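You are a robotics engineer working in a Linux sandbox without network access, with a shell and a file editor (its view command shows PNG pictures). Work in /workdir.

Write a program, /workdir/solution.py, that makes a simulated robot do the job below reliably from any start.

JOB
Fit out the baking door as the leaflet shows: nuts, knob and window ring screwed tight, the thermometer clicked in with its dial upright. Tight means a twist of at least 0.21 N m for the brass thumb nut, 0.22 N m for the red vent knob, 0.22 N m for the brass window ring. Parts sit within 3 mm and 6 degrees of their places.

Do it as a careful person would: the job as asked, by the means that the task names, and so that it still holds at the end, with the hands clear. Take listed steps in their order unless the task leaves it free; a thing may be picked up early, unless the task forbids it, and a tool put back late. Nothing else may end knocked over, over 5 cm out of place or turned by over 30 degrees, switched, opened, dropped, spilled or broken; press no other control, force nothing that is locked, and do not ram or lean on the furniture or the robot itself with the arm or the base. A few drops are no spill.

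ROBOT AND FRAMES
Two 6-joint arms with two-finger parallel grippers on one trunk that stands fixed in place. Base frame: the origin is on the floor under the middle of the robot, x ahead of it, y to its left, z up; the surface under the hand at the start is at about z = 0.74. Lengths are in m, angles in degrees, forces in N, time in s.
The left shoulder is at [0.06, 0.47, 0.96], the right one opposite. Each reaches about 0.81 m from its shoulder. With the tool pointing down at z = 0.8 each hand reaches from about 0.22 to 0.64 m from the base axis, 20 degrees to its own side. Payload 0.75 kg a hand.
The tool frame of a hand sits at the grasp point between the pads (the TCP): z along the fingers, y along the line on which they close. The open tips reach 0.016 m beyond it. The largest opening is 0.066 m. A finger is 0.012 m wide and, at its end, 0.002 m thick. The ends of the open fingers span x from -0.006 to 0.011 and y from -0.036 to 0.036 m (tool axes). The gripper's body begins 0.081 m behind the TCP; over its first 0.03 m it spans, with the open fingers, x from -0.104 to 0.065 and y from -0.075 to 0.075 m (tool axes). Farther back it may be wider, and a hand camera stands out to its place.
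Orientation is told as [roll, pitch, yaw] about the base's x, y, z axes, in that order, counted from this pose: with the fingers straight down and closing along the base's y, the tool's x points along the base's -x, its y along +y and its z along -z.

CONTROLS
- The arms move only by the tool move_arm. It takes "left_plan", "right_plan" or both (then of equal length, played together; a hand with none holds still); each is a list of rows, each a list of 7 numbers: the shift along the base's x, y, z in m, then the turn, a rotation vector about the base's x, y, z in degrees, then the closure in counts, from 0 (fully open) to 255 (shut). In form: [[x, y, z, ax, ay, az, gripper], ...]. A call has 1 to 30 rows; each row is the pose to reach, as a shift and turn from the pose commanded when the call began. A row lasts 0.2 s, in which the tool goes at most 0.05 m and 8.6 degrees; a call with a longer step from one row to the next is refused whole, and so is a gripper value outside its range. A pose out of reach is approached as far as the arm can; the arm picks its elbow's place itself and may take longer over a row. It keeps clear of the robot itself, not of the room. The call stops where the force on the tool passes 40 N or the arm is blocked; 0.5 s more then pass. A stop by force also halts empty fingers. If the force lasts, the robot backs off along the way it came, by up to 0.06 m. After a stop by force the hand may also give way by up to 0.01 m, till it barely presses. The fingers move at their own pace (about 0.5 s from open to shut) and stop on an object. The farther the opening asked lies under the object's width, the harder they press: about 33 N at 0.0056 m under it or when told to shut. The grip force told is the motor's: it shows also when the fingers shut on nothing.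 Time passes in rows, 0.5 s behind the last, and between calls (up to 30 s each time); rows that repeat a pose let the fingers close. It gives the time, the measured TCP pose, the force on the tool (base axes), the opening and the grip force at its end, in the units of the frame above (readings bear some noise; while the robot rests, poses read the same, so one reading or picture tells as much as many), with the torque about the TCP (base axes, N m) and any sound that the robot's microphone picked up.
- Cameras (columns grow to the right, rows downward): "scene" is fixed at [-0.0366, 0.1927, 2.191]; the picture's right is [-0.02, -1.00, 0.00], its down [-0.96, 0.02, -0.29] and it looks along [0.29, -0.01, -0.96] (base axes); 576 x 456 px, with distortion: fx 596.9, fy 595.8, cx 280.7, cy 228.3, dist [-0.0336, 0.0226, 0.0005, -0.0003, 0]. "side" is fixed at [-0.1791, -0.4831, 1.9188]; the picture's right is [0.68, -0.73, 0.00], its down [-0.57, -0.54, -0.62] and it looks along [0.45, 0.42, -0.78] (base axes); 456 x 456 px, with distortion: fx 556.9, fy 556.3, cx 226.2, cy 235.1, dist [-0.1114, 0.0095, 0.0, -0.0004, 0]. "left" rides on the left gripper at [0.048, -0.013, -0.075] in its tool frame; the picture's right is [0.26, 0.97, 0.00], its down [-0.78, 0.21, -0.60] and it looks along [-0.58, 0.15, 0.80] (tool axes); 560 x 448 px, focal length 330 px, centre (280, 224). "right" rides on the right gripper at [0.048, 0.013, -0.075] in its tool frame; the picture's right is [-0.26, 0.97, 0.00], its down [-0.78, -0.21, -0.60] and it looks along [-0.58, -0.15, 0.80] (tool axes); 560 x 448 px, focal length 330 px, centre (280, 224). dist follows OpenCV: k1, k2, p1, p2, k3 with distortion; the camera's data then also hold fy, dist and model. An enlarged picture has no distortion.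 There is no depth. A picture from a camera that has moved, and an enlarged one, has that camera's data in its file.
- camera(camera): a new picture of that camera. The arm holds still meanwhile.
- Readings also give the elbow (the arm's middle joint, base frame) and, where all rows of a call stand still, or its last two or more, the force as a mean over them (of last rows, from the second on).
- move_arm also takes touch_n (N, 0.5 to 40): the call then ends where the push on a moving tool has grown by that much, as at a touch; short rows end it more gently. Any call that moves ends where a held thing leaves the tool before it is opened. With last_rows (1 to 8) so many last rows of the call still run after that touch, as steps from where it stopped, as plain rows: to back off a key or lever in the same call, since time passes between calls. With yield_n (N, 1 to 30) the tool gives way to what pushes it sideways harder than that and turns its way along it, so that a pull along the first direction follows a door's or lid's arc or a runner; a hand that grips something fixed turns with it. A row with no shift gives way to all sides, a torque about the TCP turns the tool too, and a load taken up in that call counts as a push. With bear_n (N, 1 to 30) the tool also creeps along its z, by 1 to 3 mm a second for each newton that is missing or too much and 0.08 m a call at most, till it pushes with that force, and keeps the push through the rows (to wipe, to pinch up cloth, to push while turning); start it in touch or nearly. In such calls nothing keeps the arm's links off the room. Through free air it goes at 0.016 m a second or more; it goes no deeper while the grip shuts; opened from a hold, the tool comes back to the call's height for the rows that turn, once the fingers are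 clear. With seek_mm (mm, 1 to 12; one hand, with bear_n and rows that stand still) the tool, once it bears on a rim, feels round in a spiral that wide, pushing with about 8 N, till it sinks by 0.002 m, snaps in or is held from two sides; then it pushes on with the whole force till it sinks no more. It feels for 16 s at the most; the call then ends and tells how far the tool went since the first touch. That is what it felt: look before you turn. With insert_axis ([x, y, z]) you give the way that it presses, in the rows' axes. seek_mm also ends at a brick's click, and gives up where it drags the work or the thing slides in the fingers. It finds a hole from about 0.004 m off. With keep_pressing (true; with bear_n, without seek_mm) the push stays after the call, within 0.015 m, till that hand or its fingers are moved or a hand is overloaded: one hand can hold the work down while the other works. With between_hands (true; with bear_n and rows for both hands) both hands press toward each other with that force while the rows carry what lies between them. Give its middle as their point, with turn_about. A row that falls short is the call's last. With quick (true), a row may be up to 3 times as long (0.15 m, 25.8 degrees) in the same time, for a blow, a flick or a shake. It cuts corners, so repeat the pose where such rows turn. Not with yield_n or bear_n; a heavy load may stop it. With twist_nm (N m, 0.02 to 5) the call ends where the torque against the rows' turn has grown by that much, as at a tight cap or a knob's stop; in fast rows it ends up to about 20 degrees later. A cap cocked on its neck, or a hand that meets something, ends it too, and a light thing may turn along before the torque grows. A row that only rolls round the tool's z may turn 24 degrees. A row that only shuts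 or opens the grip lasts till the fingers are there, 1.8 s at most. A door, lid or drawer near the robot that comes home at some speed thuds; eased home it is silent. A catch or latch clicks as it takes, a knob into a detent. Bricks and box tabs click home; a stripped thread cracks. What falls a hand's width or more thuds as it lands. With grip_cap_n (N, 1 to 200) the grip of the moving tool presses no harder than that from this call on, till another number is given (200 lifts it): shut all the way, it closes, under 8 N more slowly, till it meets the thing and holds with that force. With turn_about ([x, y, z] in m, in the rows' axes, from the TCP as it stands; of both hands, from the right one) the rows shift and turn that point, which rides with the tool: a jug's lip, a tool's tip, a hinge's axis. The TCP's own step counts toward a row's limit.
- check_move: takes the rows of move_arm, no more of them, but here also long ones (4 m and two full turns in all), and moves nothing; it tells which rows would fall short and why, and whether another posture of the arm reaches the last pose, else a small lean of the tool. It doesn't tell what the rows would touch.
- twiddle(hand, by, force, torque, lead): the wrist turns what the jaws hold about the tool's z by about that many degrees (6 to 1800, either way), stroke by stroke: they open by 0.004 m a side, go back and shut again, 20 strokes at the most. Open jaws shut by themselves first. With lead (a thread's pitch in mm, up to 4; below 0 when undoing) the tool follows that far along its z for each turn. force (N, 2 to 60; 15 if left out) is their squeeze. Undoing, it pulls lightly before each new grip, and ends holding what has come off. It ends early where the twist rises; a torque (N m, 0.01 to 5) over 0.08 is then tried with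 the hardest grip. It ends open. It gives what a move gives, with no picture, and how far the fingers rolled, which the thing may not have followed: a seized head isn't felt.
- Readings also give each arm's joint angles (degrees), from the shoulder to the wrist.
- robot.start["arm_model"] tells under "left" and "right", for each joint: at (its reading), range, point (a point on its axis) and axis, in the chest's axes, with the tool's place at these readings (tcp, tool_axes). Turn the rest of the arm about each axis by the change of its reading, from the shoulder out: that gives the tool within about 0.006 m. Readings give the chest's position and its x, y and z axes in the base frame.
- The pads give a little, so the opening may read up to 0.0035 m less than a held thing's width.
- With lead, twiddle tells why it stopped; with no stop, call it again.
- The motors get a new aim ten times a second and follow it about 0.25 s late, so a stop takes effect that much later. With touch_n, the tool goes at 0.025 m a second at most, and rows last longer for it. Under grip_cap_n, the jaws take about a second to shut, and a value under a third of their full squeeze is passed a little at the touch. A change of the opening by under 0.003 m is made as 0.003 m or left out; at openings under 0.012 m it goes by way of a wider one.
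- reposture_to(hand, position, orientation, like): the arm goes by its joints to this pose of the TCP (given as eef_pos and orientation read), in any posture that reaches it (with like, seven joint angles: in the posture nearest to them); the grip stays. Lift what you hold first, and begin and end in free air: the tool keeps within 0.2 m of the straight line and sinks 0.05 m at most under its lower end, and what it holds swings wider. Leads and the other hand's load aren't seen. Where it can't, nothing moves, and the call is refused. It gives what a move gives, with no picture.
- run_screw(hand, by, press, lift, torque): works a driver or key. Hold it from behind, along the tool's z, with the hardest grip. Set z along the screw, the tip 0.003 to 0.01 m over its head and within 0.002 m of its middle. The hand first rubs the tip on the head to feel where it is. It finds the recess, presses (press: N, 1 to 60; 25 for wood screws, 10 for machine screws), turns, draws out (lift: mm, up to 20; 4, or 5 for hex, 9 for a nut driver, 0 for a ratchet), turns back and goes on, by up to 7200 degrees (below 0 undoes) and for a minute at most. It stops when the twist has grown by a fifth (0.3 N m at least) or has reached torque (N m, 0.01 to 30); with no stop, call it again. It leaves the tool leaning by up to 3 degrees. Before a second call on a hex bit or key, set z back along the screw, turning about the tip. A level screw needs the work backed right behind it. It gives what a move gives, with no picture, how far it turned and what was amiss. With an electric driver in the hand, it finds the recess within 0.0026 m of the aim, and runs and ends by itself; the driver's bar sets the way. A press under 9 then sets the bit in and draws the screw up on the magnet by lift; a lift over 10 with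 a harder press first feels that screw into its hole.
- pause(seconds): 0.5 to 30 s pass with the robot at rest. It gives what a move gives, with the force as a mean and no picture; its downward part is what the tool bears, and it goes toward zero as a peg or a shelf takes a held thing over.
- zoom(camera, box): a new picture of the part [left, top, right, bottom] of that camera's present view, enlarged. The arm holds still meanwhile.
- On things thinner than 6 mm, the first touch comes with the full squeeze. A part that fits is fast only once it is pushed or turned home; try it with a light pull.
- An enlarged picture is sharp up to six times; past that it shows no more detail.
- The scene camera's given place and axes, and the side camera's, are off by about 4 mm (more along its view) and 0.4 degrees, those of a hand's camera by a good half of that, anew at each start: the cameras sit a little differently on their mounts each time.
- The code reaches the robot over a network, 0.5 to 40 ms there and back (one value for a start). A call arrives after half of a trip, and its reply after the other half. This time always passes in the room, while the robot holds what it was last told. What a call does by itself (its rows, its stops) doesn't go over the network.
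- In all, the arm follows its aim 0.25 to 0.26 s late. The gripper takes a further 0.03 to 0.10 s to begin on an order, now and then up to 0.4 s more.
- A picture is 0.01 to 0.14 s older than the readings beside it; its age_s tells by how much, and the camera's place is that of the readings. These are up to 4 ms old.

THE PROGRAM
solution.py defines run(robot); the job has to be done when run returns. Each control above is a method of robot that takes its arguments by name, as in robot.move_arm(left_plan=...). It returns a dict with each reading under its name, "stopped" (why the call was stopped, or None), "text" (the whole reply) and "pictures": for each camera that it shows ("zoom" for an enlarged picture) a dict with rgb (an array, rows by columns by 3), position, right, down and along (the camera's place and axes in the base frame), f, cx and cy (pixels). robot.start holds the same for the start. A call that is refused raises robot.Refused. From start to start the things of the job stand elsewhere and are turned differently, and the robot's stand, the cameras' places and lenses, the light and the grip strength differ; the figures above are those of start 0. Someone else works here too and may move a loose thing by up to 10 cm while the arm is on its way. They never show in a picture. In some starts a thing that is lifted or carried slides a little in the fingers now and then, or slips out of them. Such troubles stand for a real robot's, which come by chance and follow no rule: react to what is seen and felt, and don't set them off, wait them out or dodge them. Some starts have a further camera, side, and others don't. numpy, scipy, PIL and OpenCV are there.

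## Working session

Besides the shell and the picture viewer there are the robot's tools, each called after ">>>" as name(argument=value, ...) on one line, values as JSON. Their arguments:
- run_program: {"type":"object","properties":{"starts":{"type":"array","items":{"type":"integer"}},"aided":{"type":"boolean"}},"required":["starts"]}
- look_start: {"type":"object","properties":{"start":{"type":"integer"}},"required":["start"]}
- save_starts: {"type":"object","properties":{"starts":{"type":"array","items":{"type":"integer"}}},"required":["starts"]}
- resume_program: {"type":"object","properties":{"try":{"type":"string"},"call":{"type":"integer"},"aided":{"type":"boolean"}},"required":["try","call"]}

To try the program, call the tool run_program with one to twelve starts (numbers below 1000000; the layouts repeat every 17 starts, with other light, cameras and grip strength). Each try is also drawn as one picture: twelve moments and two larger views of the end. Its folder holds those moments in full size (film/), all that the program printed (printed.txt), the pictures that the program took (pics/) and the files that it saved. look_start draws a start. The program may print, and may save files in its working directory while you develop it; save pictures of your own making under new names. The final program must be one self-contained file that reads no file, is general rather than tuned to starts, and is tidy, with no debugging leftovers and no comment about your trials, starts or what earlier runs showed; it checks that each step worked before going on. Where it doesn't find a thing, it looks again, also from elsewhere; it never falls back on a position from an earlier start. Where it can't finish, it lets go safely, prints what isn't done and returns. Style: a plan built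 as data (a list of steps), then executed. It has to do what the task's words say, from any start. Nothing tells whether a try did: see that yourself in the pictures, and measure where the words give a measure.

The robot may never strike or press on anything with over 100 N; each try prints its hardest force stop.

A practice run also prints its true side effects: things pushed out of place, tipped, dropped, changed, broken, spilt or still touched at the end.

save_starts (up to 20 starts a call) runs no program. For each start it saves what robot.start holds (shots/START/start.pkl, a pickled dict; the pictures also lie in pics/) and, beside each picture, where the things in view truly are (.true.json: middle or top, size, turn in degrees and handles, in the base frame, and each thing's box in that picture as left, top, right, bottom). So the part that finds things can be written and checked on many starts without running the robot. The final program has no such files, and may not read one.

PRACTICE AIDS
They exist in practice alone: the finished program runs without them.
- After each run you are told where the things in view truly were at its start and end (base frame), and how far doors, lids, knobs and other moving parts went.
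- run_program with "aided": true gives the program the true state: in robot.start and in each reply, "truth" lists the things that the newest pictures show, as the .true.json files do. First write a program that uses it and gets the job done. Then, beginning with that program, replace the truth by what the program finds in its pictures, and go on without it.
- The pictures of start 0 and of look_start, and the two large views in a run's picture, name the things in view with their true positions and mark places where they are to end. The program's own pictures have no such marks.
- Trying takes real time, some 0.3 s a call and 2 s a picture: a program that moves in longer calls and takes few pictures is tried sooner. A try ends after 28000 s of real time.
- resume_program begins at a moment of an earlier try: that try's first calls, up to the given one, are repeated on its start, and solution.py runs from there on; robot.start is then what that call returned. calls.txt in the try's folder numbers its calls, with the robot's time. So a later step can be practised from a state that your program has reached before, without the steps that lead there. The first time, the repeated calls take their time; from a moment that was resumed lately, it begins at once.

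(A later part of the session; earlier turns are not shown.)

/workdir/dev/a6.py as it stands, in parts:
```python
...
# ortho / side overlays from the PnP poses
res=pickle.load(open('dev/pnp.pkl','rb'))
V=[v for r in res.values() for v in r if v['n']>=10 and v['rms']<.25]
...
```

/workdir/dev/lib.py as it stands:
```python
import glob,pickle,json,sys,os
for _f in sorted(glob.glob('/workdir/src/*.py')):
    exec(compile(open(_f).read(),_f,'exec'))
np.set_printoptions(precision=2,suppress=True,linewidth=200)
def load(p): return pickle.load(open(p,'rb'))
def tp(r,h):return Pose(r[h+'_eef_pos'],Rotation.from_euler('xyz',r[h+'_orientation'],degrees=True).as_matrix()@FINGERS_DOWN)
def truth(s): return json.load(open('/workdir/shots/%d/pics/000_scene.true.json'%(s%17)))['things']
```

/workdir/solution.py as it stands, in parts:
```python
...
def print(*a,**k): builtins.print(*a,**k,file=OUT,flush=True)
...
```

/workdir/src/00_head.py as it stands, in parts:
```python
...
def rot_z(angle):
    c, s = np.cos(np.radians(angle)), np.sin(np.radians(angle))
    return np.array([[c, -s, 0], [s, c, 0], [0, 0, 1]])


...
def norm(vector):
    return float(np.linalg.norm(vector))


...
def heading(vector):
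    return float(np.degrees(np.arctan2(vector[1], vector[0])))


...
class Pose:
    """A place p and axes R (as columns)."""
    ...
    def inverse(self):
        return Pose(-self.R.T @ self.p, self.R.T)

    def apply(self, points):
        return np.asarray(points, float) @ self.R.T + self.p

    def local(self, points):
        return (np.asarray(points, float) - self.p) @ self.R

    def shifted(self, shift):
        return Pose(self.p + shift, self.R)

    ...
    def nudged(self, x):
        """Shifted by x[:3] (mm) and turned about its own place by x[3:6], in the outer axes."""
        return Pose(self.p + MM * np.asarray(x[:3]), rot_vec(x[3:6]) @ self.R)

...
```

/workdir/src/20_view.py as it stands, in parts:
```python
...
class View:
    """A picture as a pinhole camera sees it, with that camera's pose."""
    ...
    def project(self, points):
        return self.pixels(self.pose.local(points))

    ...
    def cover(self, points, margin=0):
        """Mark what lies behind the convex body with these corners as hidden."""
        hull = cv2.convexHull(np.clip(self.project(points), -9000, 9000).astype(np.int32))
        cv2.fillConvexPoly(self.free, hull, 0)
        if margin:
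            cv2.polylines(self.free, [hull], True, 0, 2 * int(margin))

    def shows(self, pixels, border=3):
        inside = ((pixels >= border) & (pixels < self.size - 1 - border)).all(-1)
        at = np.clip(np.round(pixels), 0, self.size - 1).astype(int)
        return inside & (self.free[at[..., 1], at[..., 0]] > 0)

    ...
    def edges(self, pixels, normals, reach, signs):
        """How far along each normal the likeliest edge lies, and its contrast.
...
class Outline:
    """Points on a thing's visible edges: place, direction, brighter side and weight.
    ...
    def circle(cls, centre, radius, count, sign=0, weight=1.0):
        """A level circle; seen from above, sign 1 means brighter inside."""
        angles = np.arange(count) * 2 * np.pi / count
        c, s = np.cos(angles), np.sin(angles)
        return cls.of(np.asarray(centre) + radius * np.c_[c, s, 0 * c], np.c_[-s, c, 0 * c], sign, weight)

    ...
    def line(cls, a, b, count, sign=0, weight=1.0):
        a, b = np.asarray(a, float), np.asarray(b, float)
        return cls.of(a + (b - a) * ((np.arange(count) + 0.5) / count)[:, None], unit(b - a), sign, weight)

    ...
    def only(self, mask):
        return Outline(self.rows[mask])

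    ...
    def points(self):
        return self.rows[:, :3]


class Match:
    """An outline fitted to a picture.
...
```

View /tmp/m1.png

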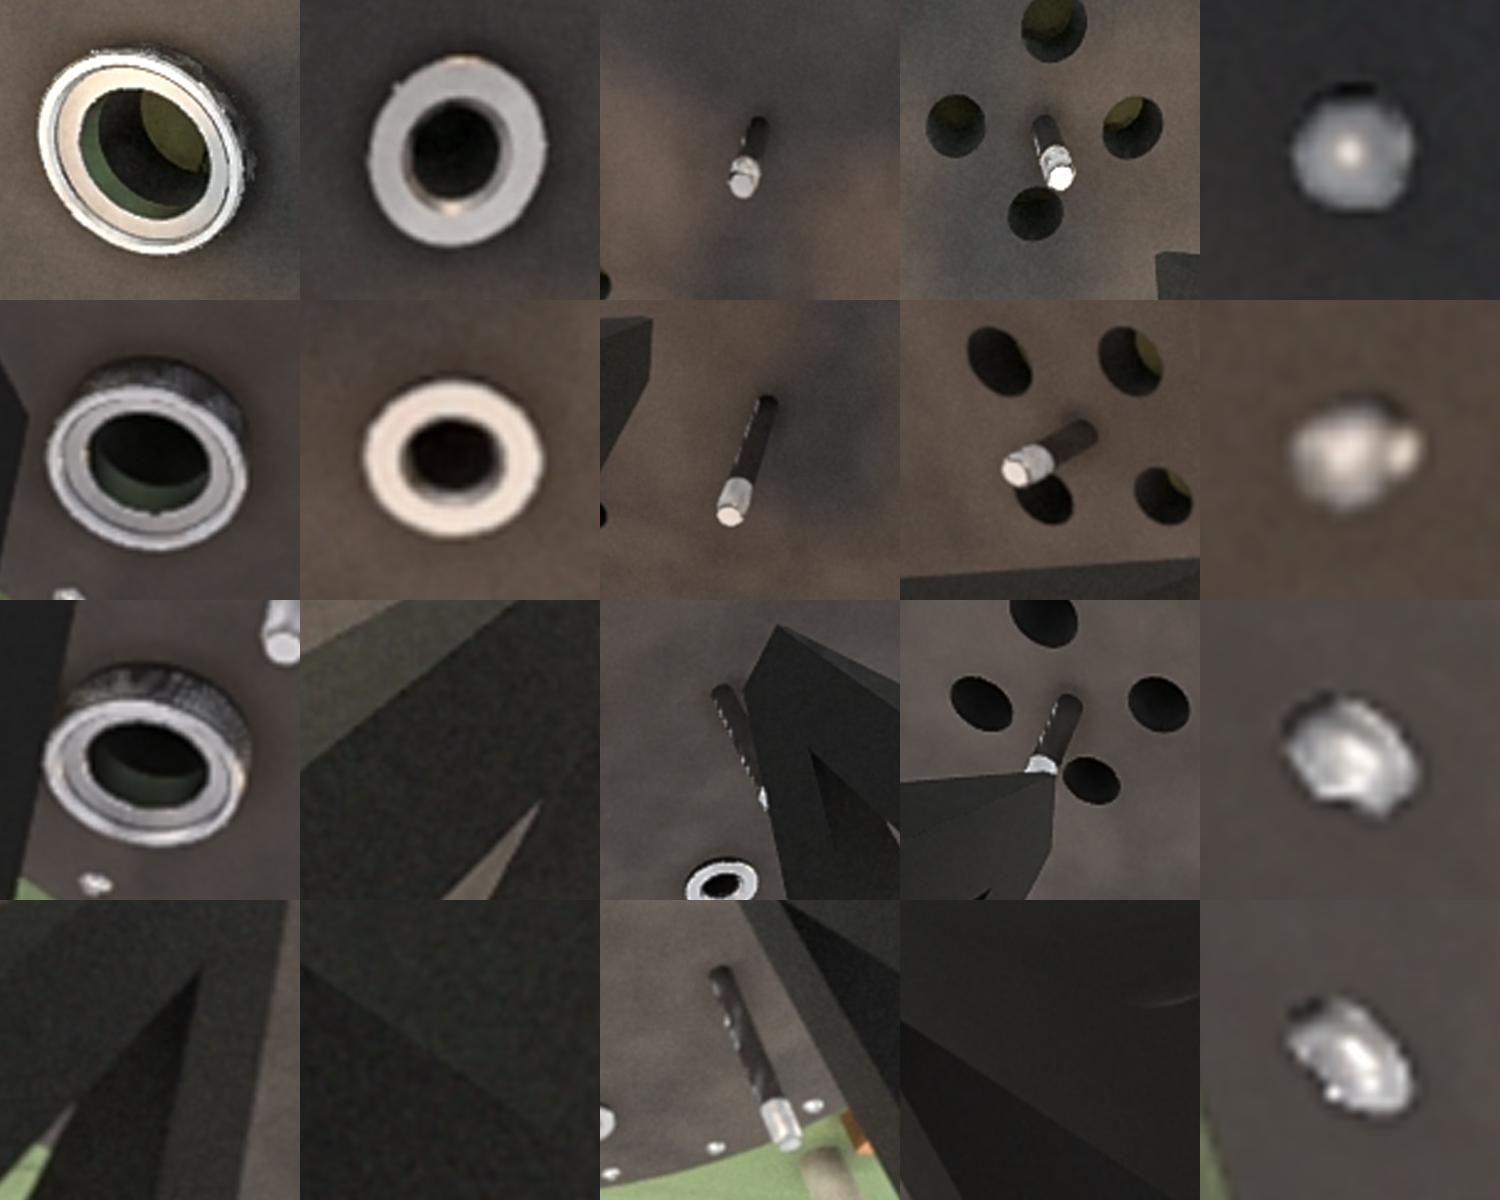

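```bash
cd /workdir && cat > /tmp/t.py <<'EOF'
exec(open('/workdir/dev/lib.py').read())
LOG=load('runs/005_start1/log.pkl')
def box(x0,x1,y0,y1,z):return [(x,y,z) for x in(x0,x1) for y in(y0,y1)]
ims=[]
for e in LOG:
    if e['tag']!='fing':continue
    h=e['h'];w=e['r'][h+'_grip_width'];v=View(e['pic']);T=tp(e['r'],h)
    for s in(-1,1):
        for B in(box(-2,8.3,-.3,2.7,16.6)+box(-30,24,7.7,36,-62),):
            P=(np.array(B)*MM+[0,w/2,0])*[1,s,1];v.cover(T.apply(P))
    im=v.rgb.copy();im=np.clip(im*1.6,0,255).astype(np.uint8);c=cv2.Canny(v.free*255,50,100)>0;im[c]=(255,0,0);ims.append(im);print(h,w)
cv2.imwrite('/tmp/m1.png',cv2.resize(np.vstack([np.hstack(ims[0:4]),np.hstack(ims[7:11])]),None,fx=.75,fy=.75,interpolation=cv2.INTER_AREA)[...,::-1])
EOF
python3 /tmp/t.py | tr '\n' ';'
```

```text
left 0.0659;left 0.049;left 0.033;left 0.0221;left 0.012;left 0.0;left 0.0659;right 0.0659;right 0.049;right 0.033;right 0.0221;right 0.012;right 0.0;right 0.0659;
```

View /tmp/m1.png

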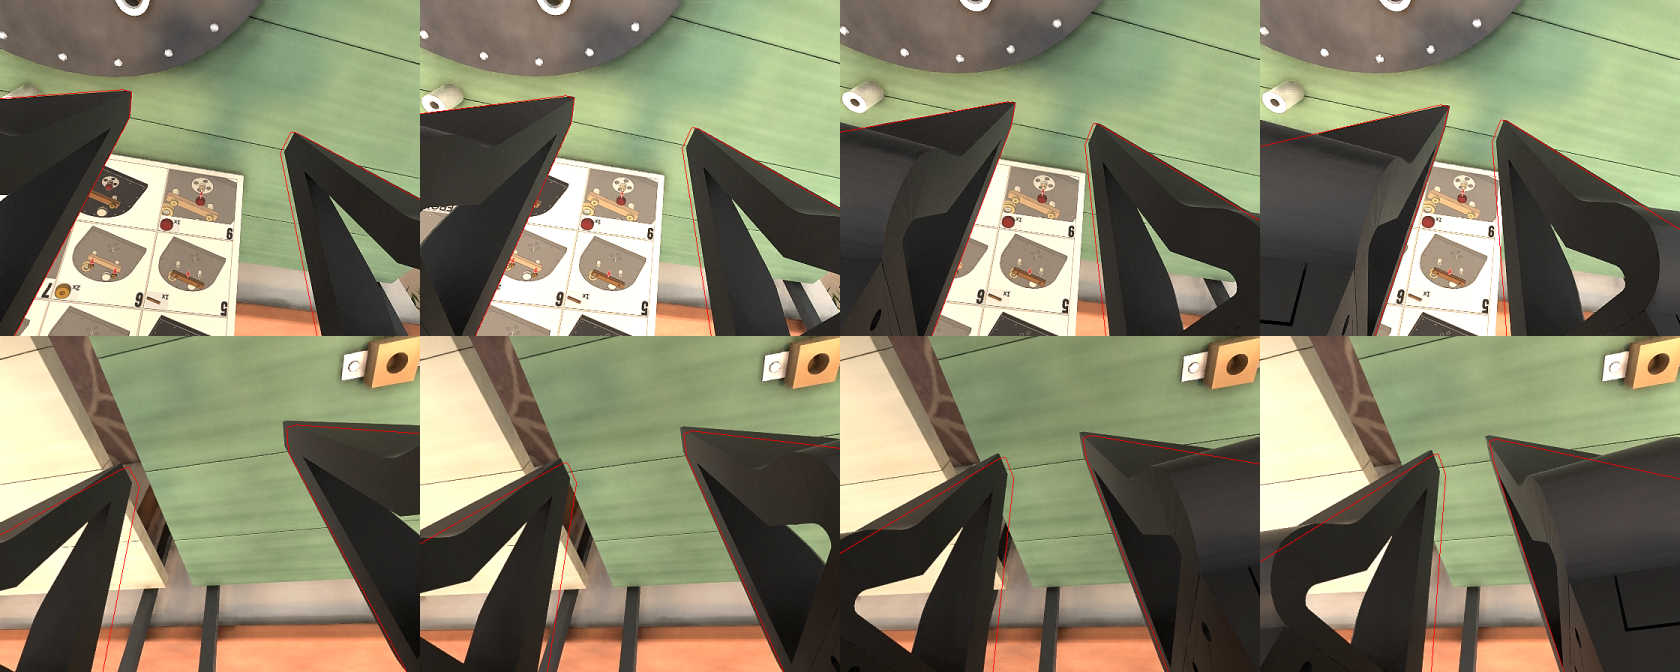

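```bash
cd /workdir && cat > dev/b1.py <<'EOF'
exec(open('/workdir/dev/lib.py').read())
from scipy.optimize import least_squares
res=load('dev/pnp.pkl');V=[v for r in res.values() for v in r if v['n']>=6 and v['rms']<.35]
def box(x0,x1,y0,y1,z):return [(x,y,z) for x in(x0,x1) for y in(y0,y1)]
W=[]
for v in V:
    vw=View(v['e']['pic']);T=tp(v['e']['r'],v['e']['h'])
    for s in(-1,1):vw.cover(T.apply((np.array(box(-2,8.3,-.3,2.7,16.6)+box(-30,24,7.7,36,-62))*MM+[0,.033,0])*[1,s,1]),14)
    vw.pose=Pose(v['C']-v['D'],v['R']);W.append(vw)
RIV=[(-146,s*171) for s in(1,-1)]+[(-146,s*90) for s in(1,-1)]+[(-70,s*171) for s in(1,-1)]+[(5+141*np.sin(a),171*np.cos(a)) for a in np.radians(np.arange(0,181,18))]
C={'neck':([80,-65,782,23],1,40),'bore':([80,-65,779,14.5],-1,24),'boss':([80,65,773,15],1,32),'bossin':([80,65,773,8.5],-1,16),
'tipL':([-15,75,842,3.2],0,12),'tipR':([-15,-75,842,3.2],0,12),'tipV':([-100,0,818,3.2],0,12)}
for i,(a,b) in enumerate(((28,0),(0,28),(-28,0),(0,-28))):C['vent%d'%i]=([-100+a,b,770,9.3],-1,16)
for i,r in enumerate(RIV):C['riv%d'%i]=([*r,770.5,3.5],1,10)
G={k:np.array(c[0],float) for k,c in C.items()};G['edge']=np.array([770.,-160,185,155,5])
def feat(k,g):
    if k=='edge':
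        z,x0,y,a,xc=g*MM;t=np.radians(np.arange(3,180,4.5));
        return Outline.line([x0,y,z],[x0,-y,z],24)+Outline.line([x0,-y,z],[xc,-y,z],10)+Outline.line([xc,y,z],[x0,y,z],10)+Outline.of(np.c_[xc+a*np.sin(t),-y*np.cos(t),z+0*t],np.c_[a*np.cos(t),y*np.sin(t),0*t]/.17)
    return Outline.circle(g[:3]*MM,g[3]*MM,C[k][2],C[k][1])
def meas(vw,o,reach):
    u=vw.project(o.points);t=vw.project(o.points+1e-4*o.rows[:,3:6])-u;n=np.c_[-t[:,1],t[:,0]];n/=np.linalg.norm(n,axis=1)[:,None]
    off,c=vw.edges(u,n,reach,o.rows[:,6]);return n,(u*n).sum(1)+off,(c>10)&vw.shows(u)
for it in range(5):
    O=Outline()
    for k in G:
        if it or k[:3] in('riv','edg'):O=O+feat(k,G[k])
    sc=[]
    for vw in W:
        m=Match(vw,O,lambda x:vw.pose.nudged(x).inverse(),[5,5,5,1,1,1],(3,2));vw.pose=vw.pose.nudged(m.x);sc.append((m.share,m.scatter,m.count,*m.x))
    print(np.mean(sc,0),np.std(sc,0))
    for k in G:
        M=[meas(vw,feat(k,G[k]),3 if it<2 else 2) for vw in W]
        def f(g):
            P=feat(k,g).points;return np.concatenate([((vw.project(P)*n).sum(1)-m)[ok] for vw,(n,m,ok) in zip(W,M)])
        s=least_squares(f,G[k],loss='cauchy',f_scale=.4,max_nfev=10);G[k]=s.x
        if it==4:print(k,s.x,len(s.fun),np.median(np.abs(s.fun)).round(2))
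EOF
python3 dev/b1.py
```

```text
[  0.95   0.38 152.3    0.06  -0.08  -0.76  -0.03   0.05  -0.05] [ 0.04  0.06 28.08  0.74  0.86  0.58  0.1   0.09  0.1 ]
[  0.96   0.37 310.12   0.     0.08   0.03  -0.     0.01  -0.01] [ 0.04  0.07 40.79  0.37  0.4   0.58  0.05  0.07  0.04]
[  0.96   0.36 309.84  -0.02   0.04  -0.04  -0.    -0.    -0.  ] [ 0.04  0.07 40.51  0.09  0.1   0.11  0.01  0.01  0.01]
[  0.96   0.36 309.98  -0.01   0.02  -0.04  -0.    -0.    -0.  ] [ 0.04  0.08 40.61  0.03  0.05  0.04  0.01  0.    0.  ]
[  0.96   0.36 309.89  -0.01   0.02  -0.03  -0.    -0.    -0.  ] [ 0.04  0.08 40.66  0.02  0.04  0.03  0.01  0.    0.  ]
neck [ 79.92 -65.26 785.56  23.09] 3474 0.21
bore [ 80.03 -65.2  782.1   14.22] 2137 0.22
boss [ 80.09  64.92 774.18  15.1 ] 2567 0.15
bossin [ 79.94  64.9  773.06   7.22] 1252 0.31
tipL [-14.98  74.76 840.74   2.89] 1012 0.2
tipR [-15.03 -75.11 840.73   2.91] 1000 0.18
tipV [-100.02   -0.2   816.75    2.98] 552 0.2
vent0 [-72.04  -0.11 770.41   9.09] 978 0.19
vent1 [-100.07   27.86  770.42    9.19] 785 0.19
vent2 [-128.1    -0.18  770.43    9.27] 646 0.17
vent3 [-100.09  -28.16  770.42    9.18] 800 0.21
riv0 [-145.73  171.3   770.29    3.32] 236 0.39
riv1 [-145.54 -170.76  770.49    3.19] 341 0.4
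riv2 [-145.69   90.12  770.29    3.2 ] 355 0.42
riv3 [-145.53  -89.85  770.63    3.19] 383 0.42
riv4 [-69.93 171.38 770.29   3.4 ] 488 0.38
riv5 [ -69.96 -170.96  770.57    3.34] 637 0.35
riv6 [  5.01 171.19 770.47   3.51] 682 0.36
riv7 [ 48.63 162.89 770.51   3.5 ] 729 0.35
riv8 [ 87.89 138.69 770.64   3.51] 736 0.34
riv9 [119.02 100.71 770.57   3.53] 748 0.3
riv10 [139.06  53.03 770.63   3.56] 734 0.28
riv11 [145.88  -0.04 770.66   3.58] 754 0.25
riv12 [138.97 -52.89 770.71   3.56] 766 0.27
riv13 [ 118.87 -100.66  770.76    3.44] 738 0.27
riv14 [  87.74 -138.44  770.68    3.49] 712 0.24
riv15 [  48.42 -162.73  770.64    3.48] 714 0.25
riv16 [   4.94 -171.06  770.55    3.44] 682 0.26
edge [ 770.09 -159.95  185.    155.44    4.52] 4358 0.1
```

```bash
cd /workdir && cat > src/30_shapes.py <<'EOF'


# ---------------------------------------------------------------------------------- the things' shapes

TABLE = 0.740


def ring_of(radius, height, count=16):
    angles = np.arange(count) * 2 * np.pi / count
    return np.c_[radius * np.cos(angles), radius * np.sin(angles), np.full(count, height)]


def rectangle(x0, x1, y0, y1, z):
    return np.array([(x, y, z) for x, y in ((x0, y0), (x1, y0), (x1, y1), (x0, y1))], float) * MM


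class Shape:
    """A solid that stands on its own z = 0; hulls are convex bodies that together make it up."""

    def visible(self, outline, eye):
        """The part of the outline that the solid itself does not hide from the eye."""
        toward = eye - outline.points
        toward /= np.linalg.norm(toward, axis=1, keepdims=True)
        steps = MM * np.geomspace(0.8, 70, 20)
        return outline.only(~self.contains(outline.points[:, None] + steps[:, None] * toward[:, None]).any(1))


class Turned(Shape):
    """A round part, given by its profile (radius, height in mm) from under it round to its top."""

    def __init__(self, profile, holes=()):
        self.profile = np.array(profile, float) * MM
        self.holes = [np.array(hole) * MM for hole in holes]
        self.radius, self.height = self.profile.max(0)
        self.section = np.zeros((360, 240), np.uint8)
        cv2.fillPoly(self.section, [np.round(self.profile / MM * 5 + [0, 5]).astype(np.int32)], 1)
        self.section = cv2.erode(self.section, np.ones((3, 3), np.uint8))
        self.walls = [(a, b) for a, b in zip(self.profile, self.profile[1:]) if b[1] > a[1]]
        self.hulls = [np.vstack([ring_of(*a), ring_of(*b)]) for a, b in self.walls]

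    def contains(self, points):
        column = np.minimum(np.hypot(points[..., 0], points[..., 1]) / MM * 5 + 0.5, 239).astype(int)
        return self.section[np.clip(points[..., 2] / MM * 5 + 5.5, 0, 359).astype(int), column] > 0

    def outline(self, eye):
        outline = Outline()
        for radius, height in self.profile[self.profile[:, 0] > MM]:
            outline += Outline.circle(height * UP, radius, int(14 + 1.6 * radius / MM))
        for x, y, z, radius in self.holes:
            outline += Outline.circle([x, y, z], radius, 20)
        for (r0, z0), (r1, z1) in self.walls:
            cosine = (r0 + (r1 - r0) * (eye[2] - z0) / (z1 - z0)) / max(norm(eye[:2]), 1e-6)
            if z1 - z0 > 3 * MM and abs(cosine) < 0.95:
                for side in (-1, 1):
                    out = rot_z(heading(eye) + side * np.degrees(np.arccos(cosine)))[:, 0]
                    outline += Outline.line(r0 * out + z0 * UP, r1 * out + z1 * UP, int(2 + 0.4 * (z1 - z0) / MM))
        return self.visible(outline, eye)


class Block(Shape):
    """A box of this size (mm), long along its x, with upright holes (x, radius) through it."""

    def __init__(self, size, holes=()):
        self.size = np.array(size) * MM
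        self.holes = [np.array(hole) * MM for hole in holes]
        self.radius, self.height = norm(self.size[:2]) / 2, self.size[2]
        x, y, z = size[0] / 2, size[1] / 2, size[2]
        self.hulls = [np.vstack([rectangle(-x, x, -y, y, 0), rectangle(-x, x, -y, y, z)])]

    def contains(self, points):
        return (np.abs(points - self.height / 2 * UP) < self.size / 2 - 0.2 * MM).all(-1)

    def outline(self, eye):
        corners, outline = self.hulls[0], Outline()
        for k in range(4):
            for a, b in ((k, (k + 1) % 4), (k + 4, (k + 1) % 4 + 4), (k, k + 4)):
                length = norm(corners[a] - corners[b]) / MM
                outline += Outline.line(corners[a], corners[b], int(2 * np.sqrt(length)))
        for x, radius in self.holes:
            for z in (0, self.height):
                outline += Outline.circle([x, 0, z], radius, 16)
        return self.visible(outline, eye)
EOF
cat > dev/b2.py <<'EOF'
exec(open('/workdir/dev/lib.py').read())
LOG=load('runs/005_start2/log.pkl')
SH={
'long ceramic spacer':Turned([(4.5,1.5),(5.8,0),(12,0),(12,36),(5.8,36),(4.5,34.5)]),
'brass thumb nut':Turned([(4.3,0),(14.6,0),(14.6,14.8),(13.4,16),(4.3,16)]),
'oven thermometer':Turned([(0,0),(3,3),(3,43),(7,43),(7,49),(25.5,49),(27,50.5),(27,65),(0,65)]),
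'steel vent disc':Turned([(4.5,0),(44,0),(44,3),(12,3),(12,18),(4.5,18)]),
'short brass collar':Turned([(5,1.2),(6.2,0),(9.5,0),(9.5,16),(6.2,16),(5,14.8)]),
'round sight glass':Turned([(0,0),(19,0),(19,13),(0,13)]),
'stepped ceramic bush':Turned([(3.4,0),(7,0),(7,16),(14,16),(14,28),(5.2,28),(3.4,26)]),
'red vent knob':Turned([(4.3,0),(17.6,0),(17.6,17.5),(14,21),(0,21)]),
'brass window ring':Turned([(23.5,0),(27.6,0),(27.6,22.6),(26.2,24),(14.5,24),(14.5,21),(23.5,21)]),
}
exec(open('/tmp/sh.py').read()) if os.path.exists('/tmp/sh.py') else 0
T=truth(2);ims={}
for e in LOG:
    n=e['tag'][:-1]
    if n not in SH or 'therm' in n:continue
    sh=SH[n];v=View(e['pic']);t=[t for t in T if t['name']==n][0];P=Pose([*t['centre'][:2],TABLE])
    # coarse: shift search
    o=sh.outline(P.local(v.pose.p));g=cv2.GaussianBlur(v.smooth,(0,0),1.5);gx=cv2.Sobel(g,-1,1,0);gy=cv2.Sobel(g,-1,0,1);mag=np.minimum(np.sqrt((gx**2+gy**2).sum(2)),40);mag=cv2.GaussianBlur(mag,(0,0),2)
    best=(0,)
    for dx in range(-20,21):
      for dy in range(-20,21):
        for dz in(-12,-6,0,6,12):
            d=v.pose.R@[dx*MM,dy*MM,dz*MM];u=np.clip(v.project(P.apply(o.points)+d),0,v.size-1).astype(int);s=mag[u[:,1],u[:,0]].mean()
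            if s>best[0]:best=(s,d)
    P=P.shifted(best[1])
    for reaches in((12,8),(6,4),(3,3)):
        m=Match(v,sh.outline(P.local(v.pose.p)),lambda x:v.pose.inverse()@P.nudged(np.r_[x,0]),[10,10,10,4,4],reaches,faint=4);P=P.nudged(np.r_[m.x,0])
    print(n,m.share,m.scatter,P.tilt)
    u=v.project(P.apply(m.rows[:,:3]));c=v.project(P.apply([0,0,sh.height/2]));r=1.1*np.abs(u-c).max();k=200/r
    im=cv2.warpAffine(v.rgb,np.array([[k,0,200-c[0]*k],[0,k,200-c[1]*k]]),(400,400),flags=cv2.INTER_CUBIC);im=np.clip(im*1.3,0,255).astype(np.uint8)
    for p,gd in zip((u-c)*k+200,m.good):cv2.circle(im,tuple(int(a) for a in np.round(p)),1,(0,0,255) if gd else (255,0,0),-1)
    ims.setdefault(n,[]).append(im)
L=[i for v in ims.values() for i in v];L+=[L[0]*0]*(16-len(L))
cv2.imwrite('/tmp/m1.png',np.vstack([np.hstack(L[i:i+4]) for i in range(0,16,4)])[...,::-1])
EOF
python3 dev/b2.py
```

```text
long ceramic spacer 0.904 0.563188483475423 4.956824571043743
long ceramic spacer 0.6428571428571429 0.4270951687248516 5.974010065290417
brass thumb nut 0.7709923664122137 0.5995933738254121 6.097603321263174
brass thumb nut 0.5967741935483871 0.5409342016815039 3.184672605438573
steel vent disc 0.5621890547263682 0.5193319740403122 2.4932606758806872
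steel vent disc 0.5885167464114832 0.47035901246711437 3.9626791151512517
short brass collar 0.5855855855855856 0.5153358444062217 3.397908459313398
short brass collar 0.6893203883495146 0.49627457857209106 4.453011281345033
round sight glass 0.8076923076923077 0.5752555169224436 1.1023643918592798
round sight glass 0.7625 0.5206813945157968 5.013120744619087
stepped ceramic bush 0.7522123893805309 0.4764553034133022 2.5818257883655593
stepped ceramic bush 0.746031746031746 0.4753154683030041 4.7463222633135205
red vent knob 0.6460176991150443 0.3224083111557764 5.074770106024408
brass window ring 0.6188524590163934 0.5832892182601943 3.2491761722470933
brass window ring 0.5981735159817352 0.6029329063010612 4.353978534192634
```

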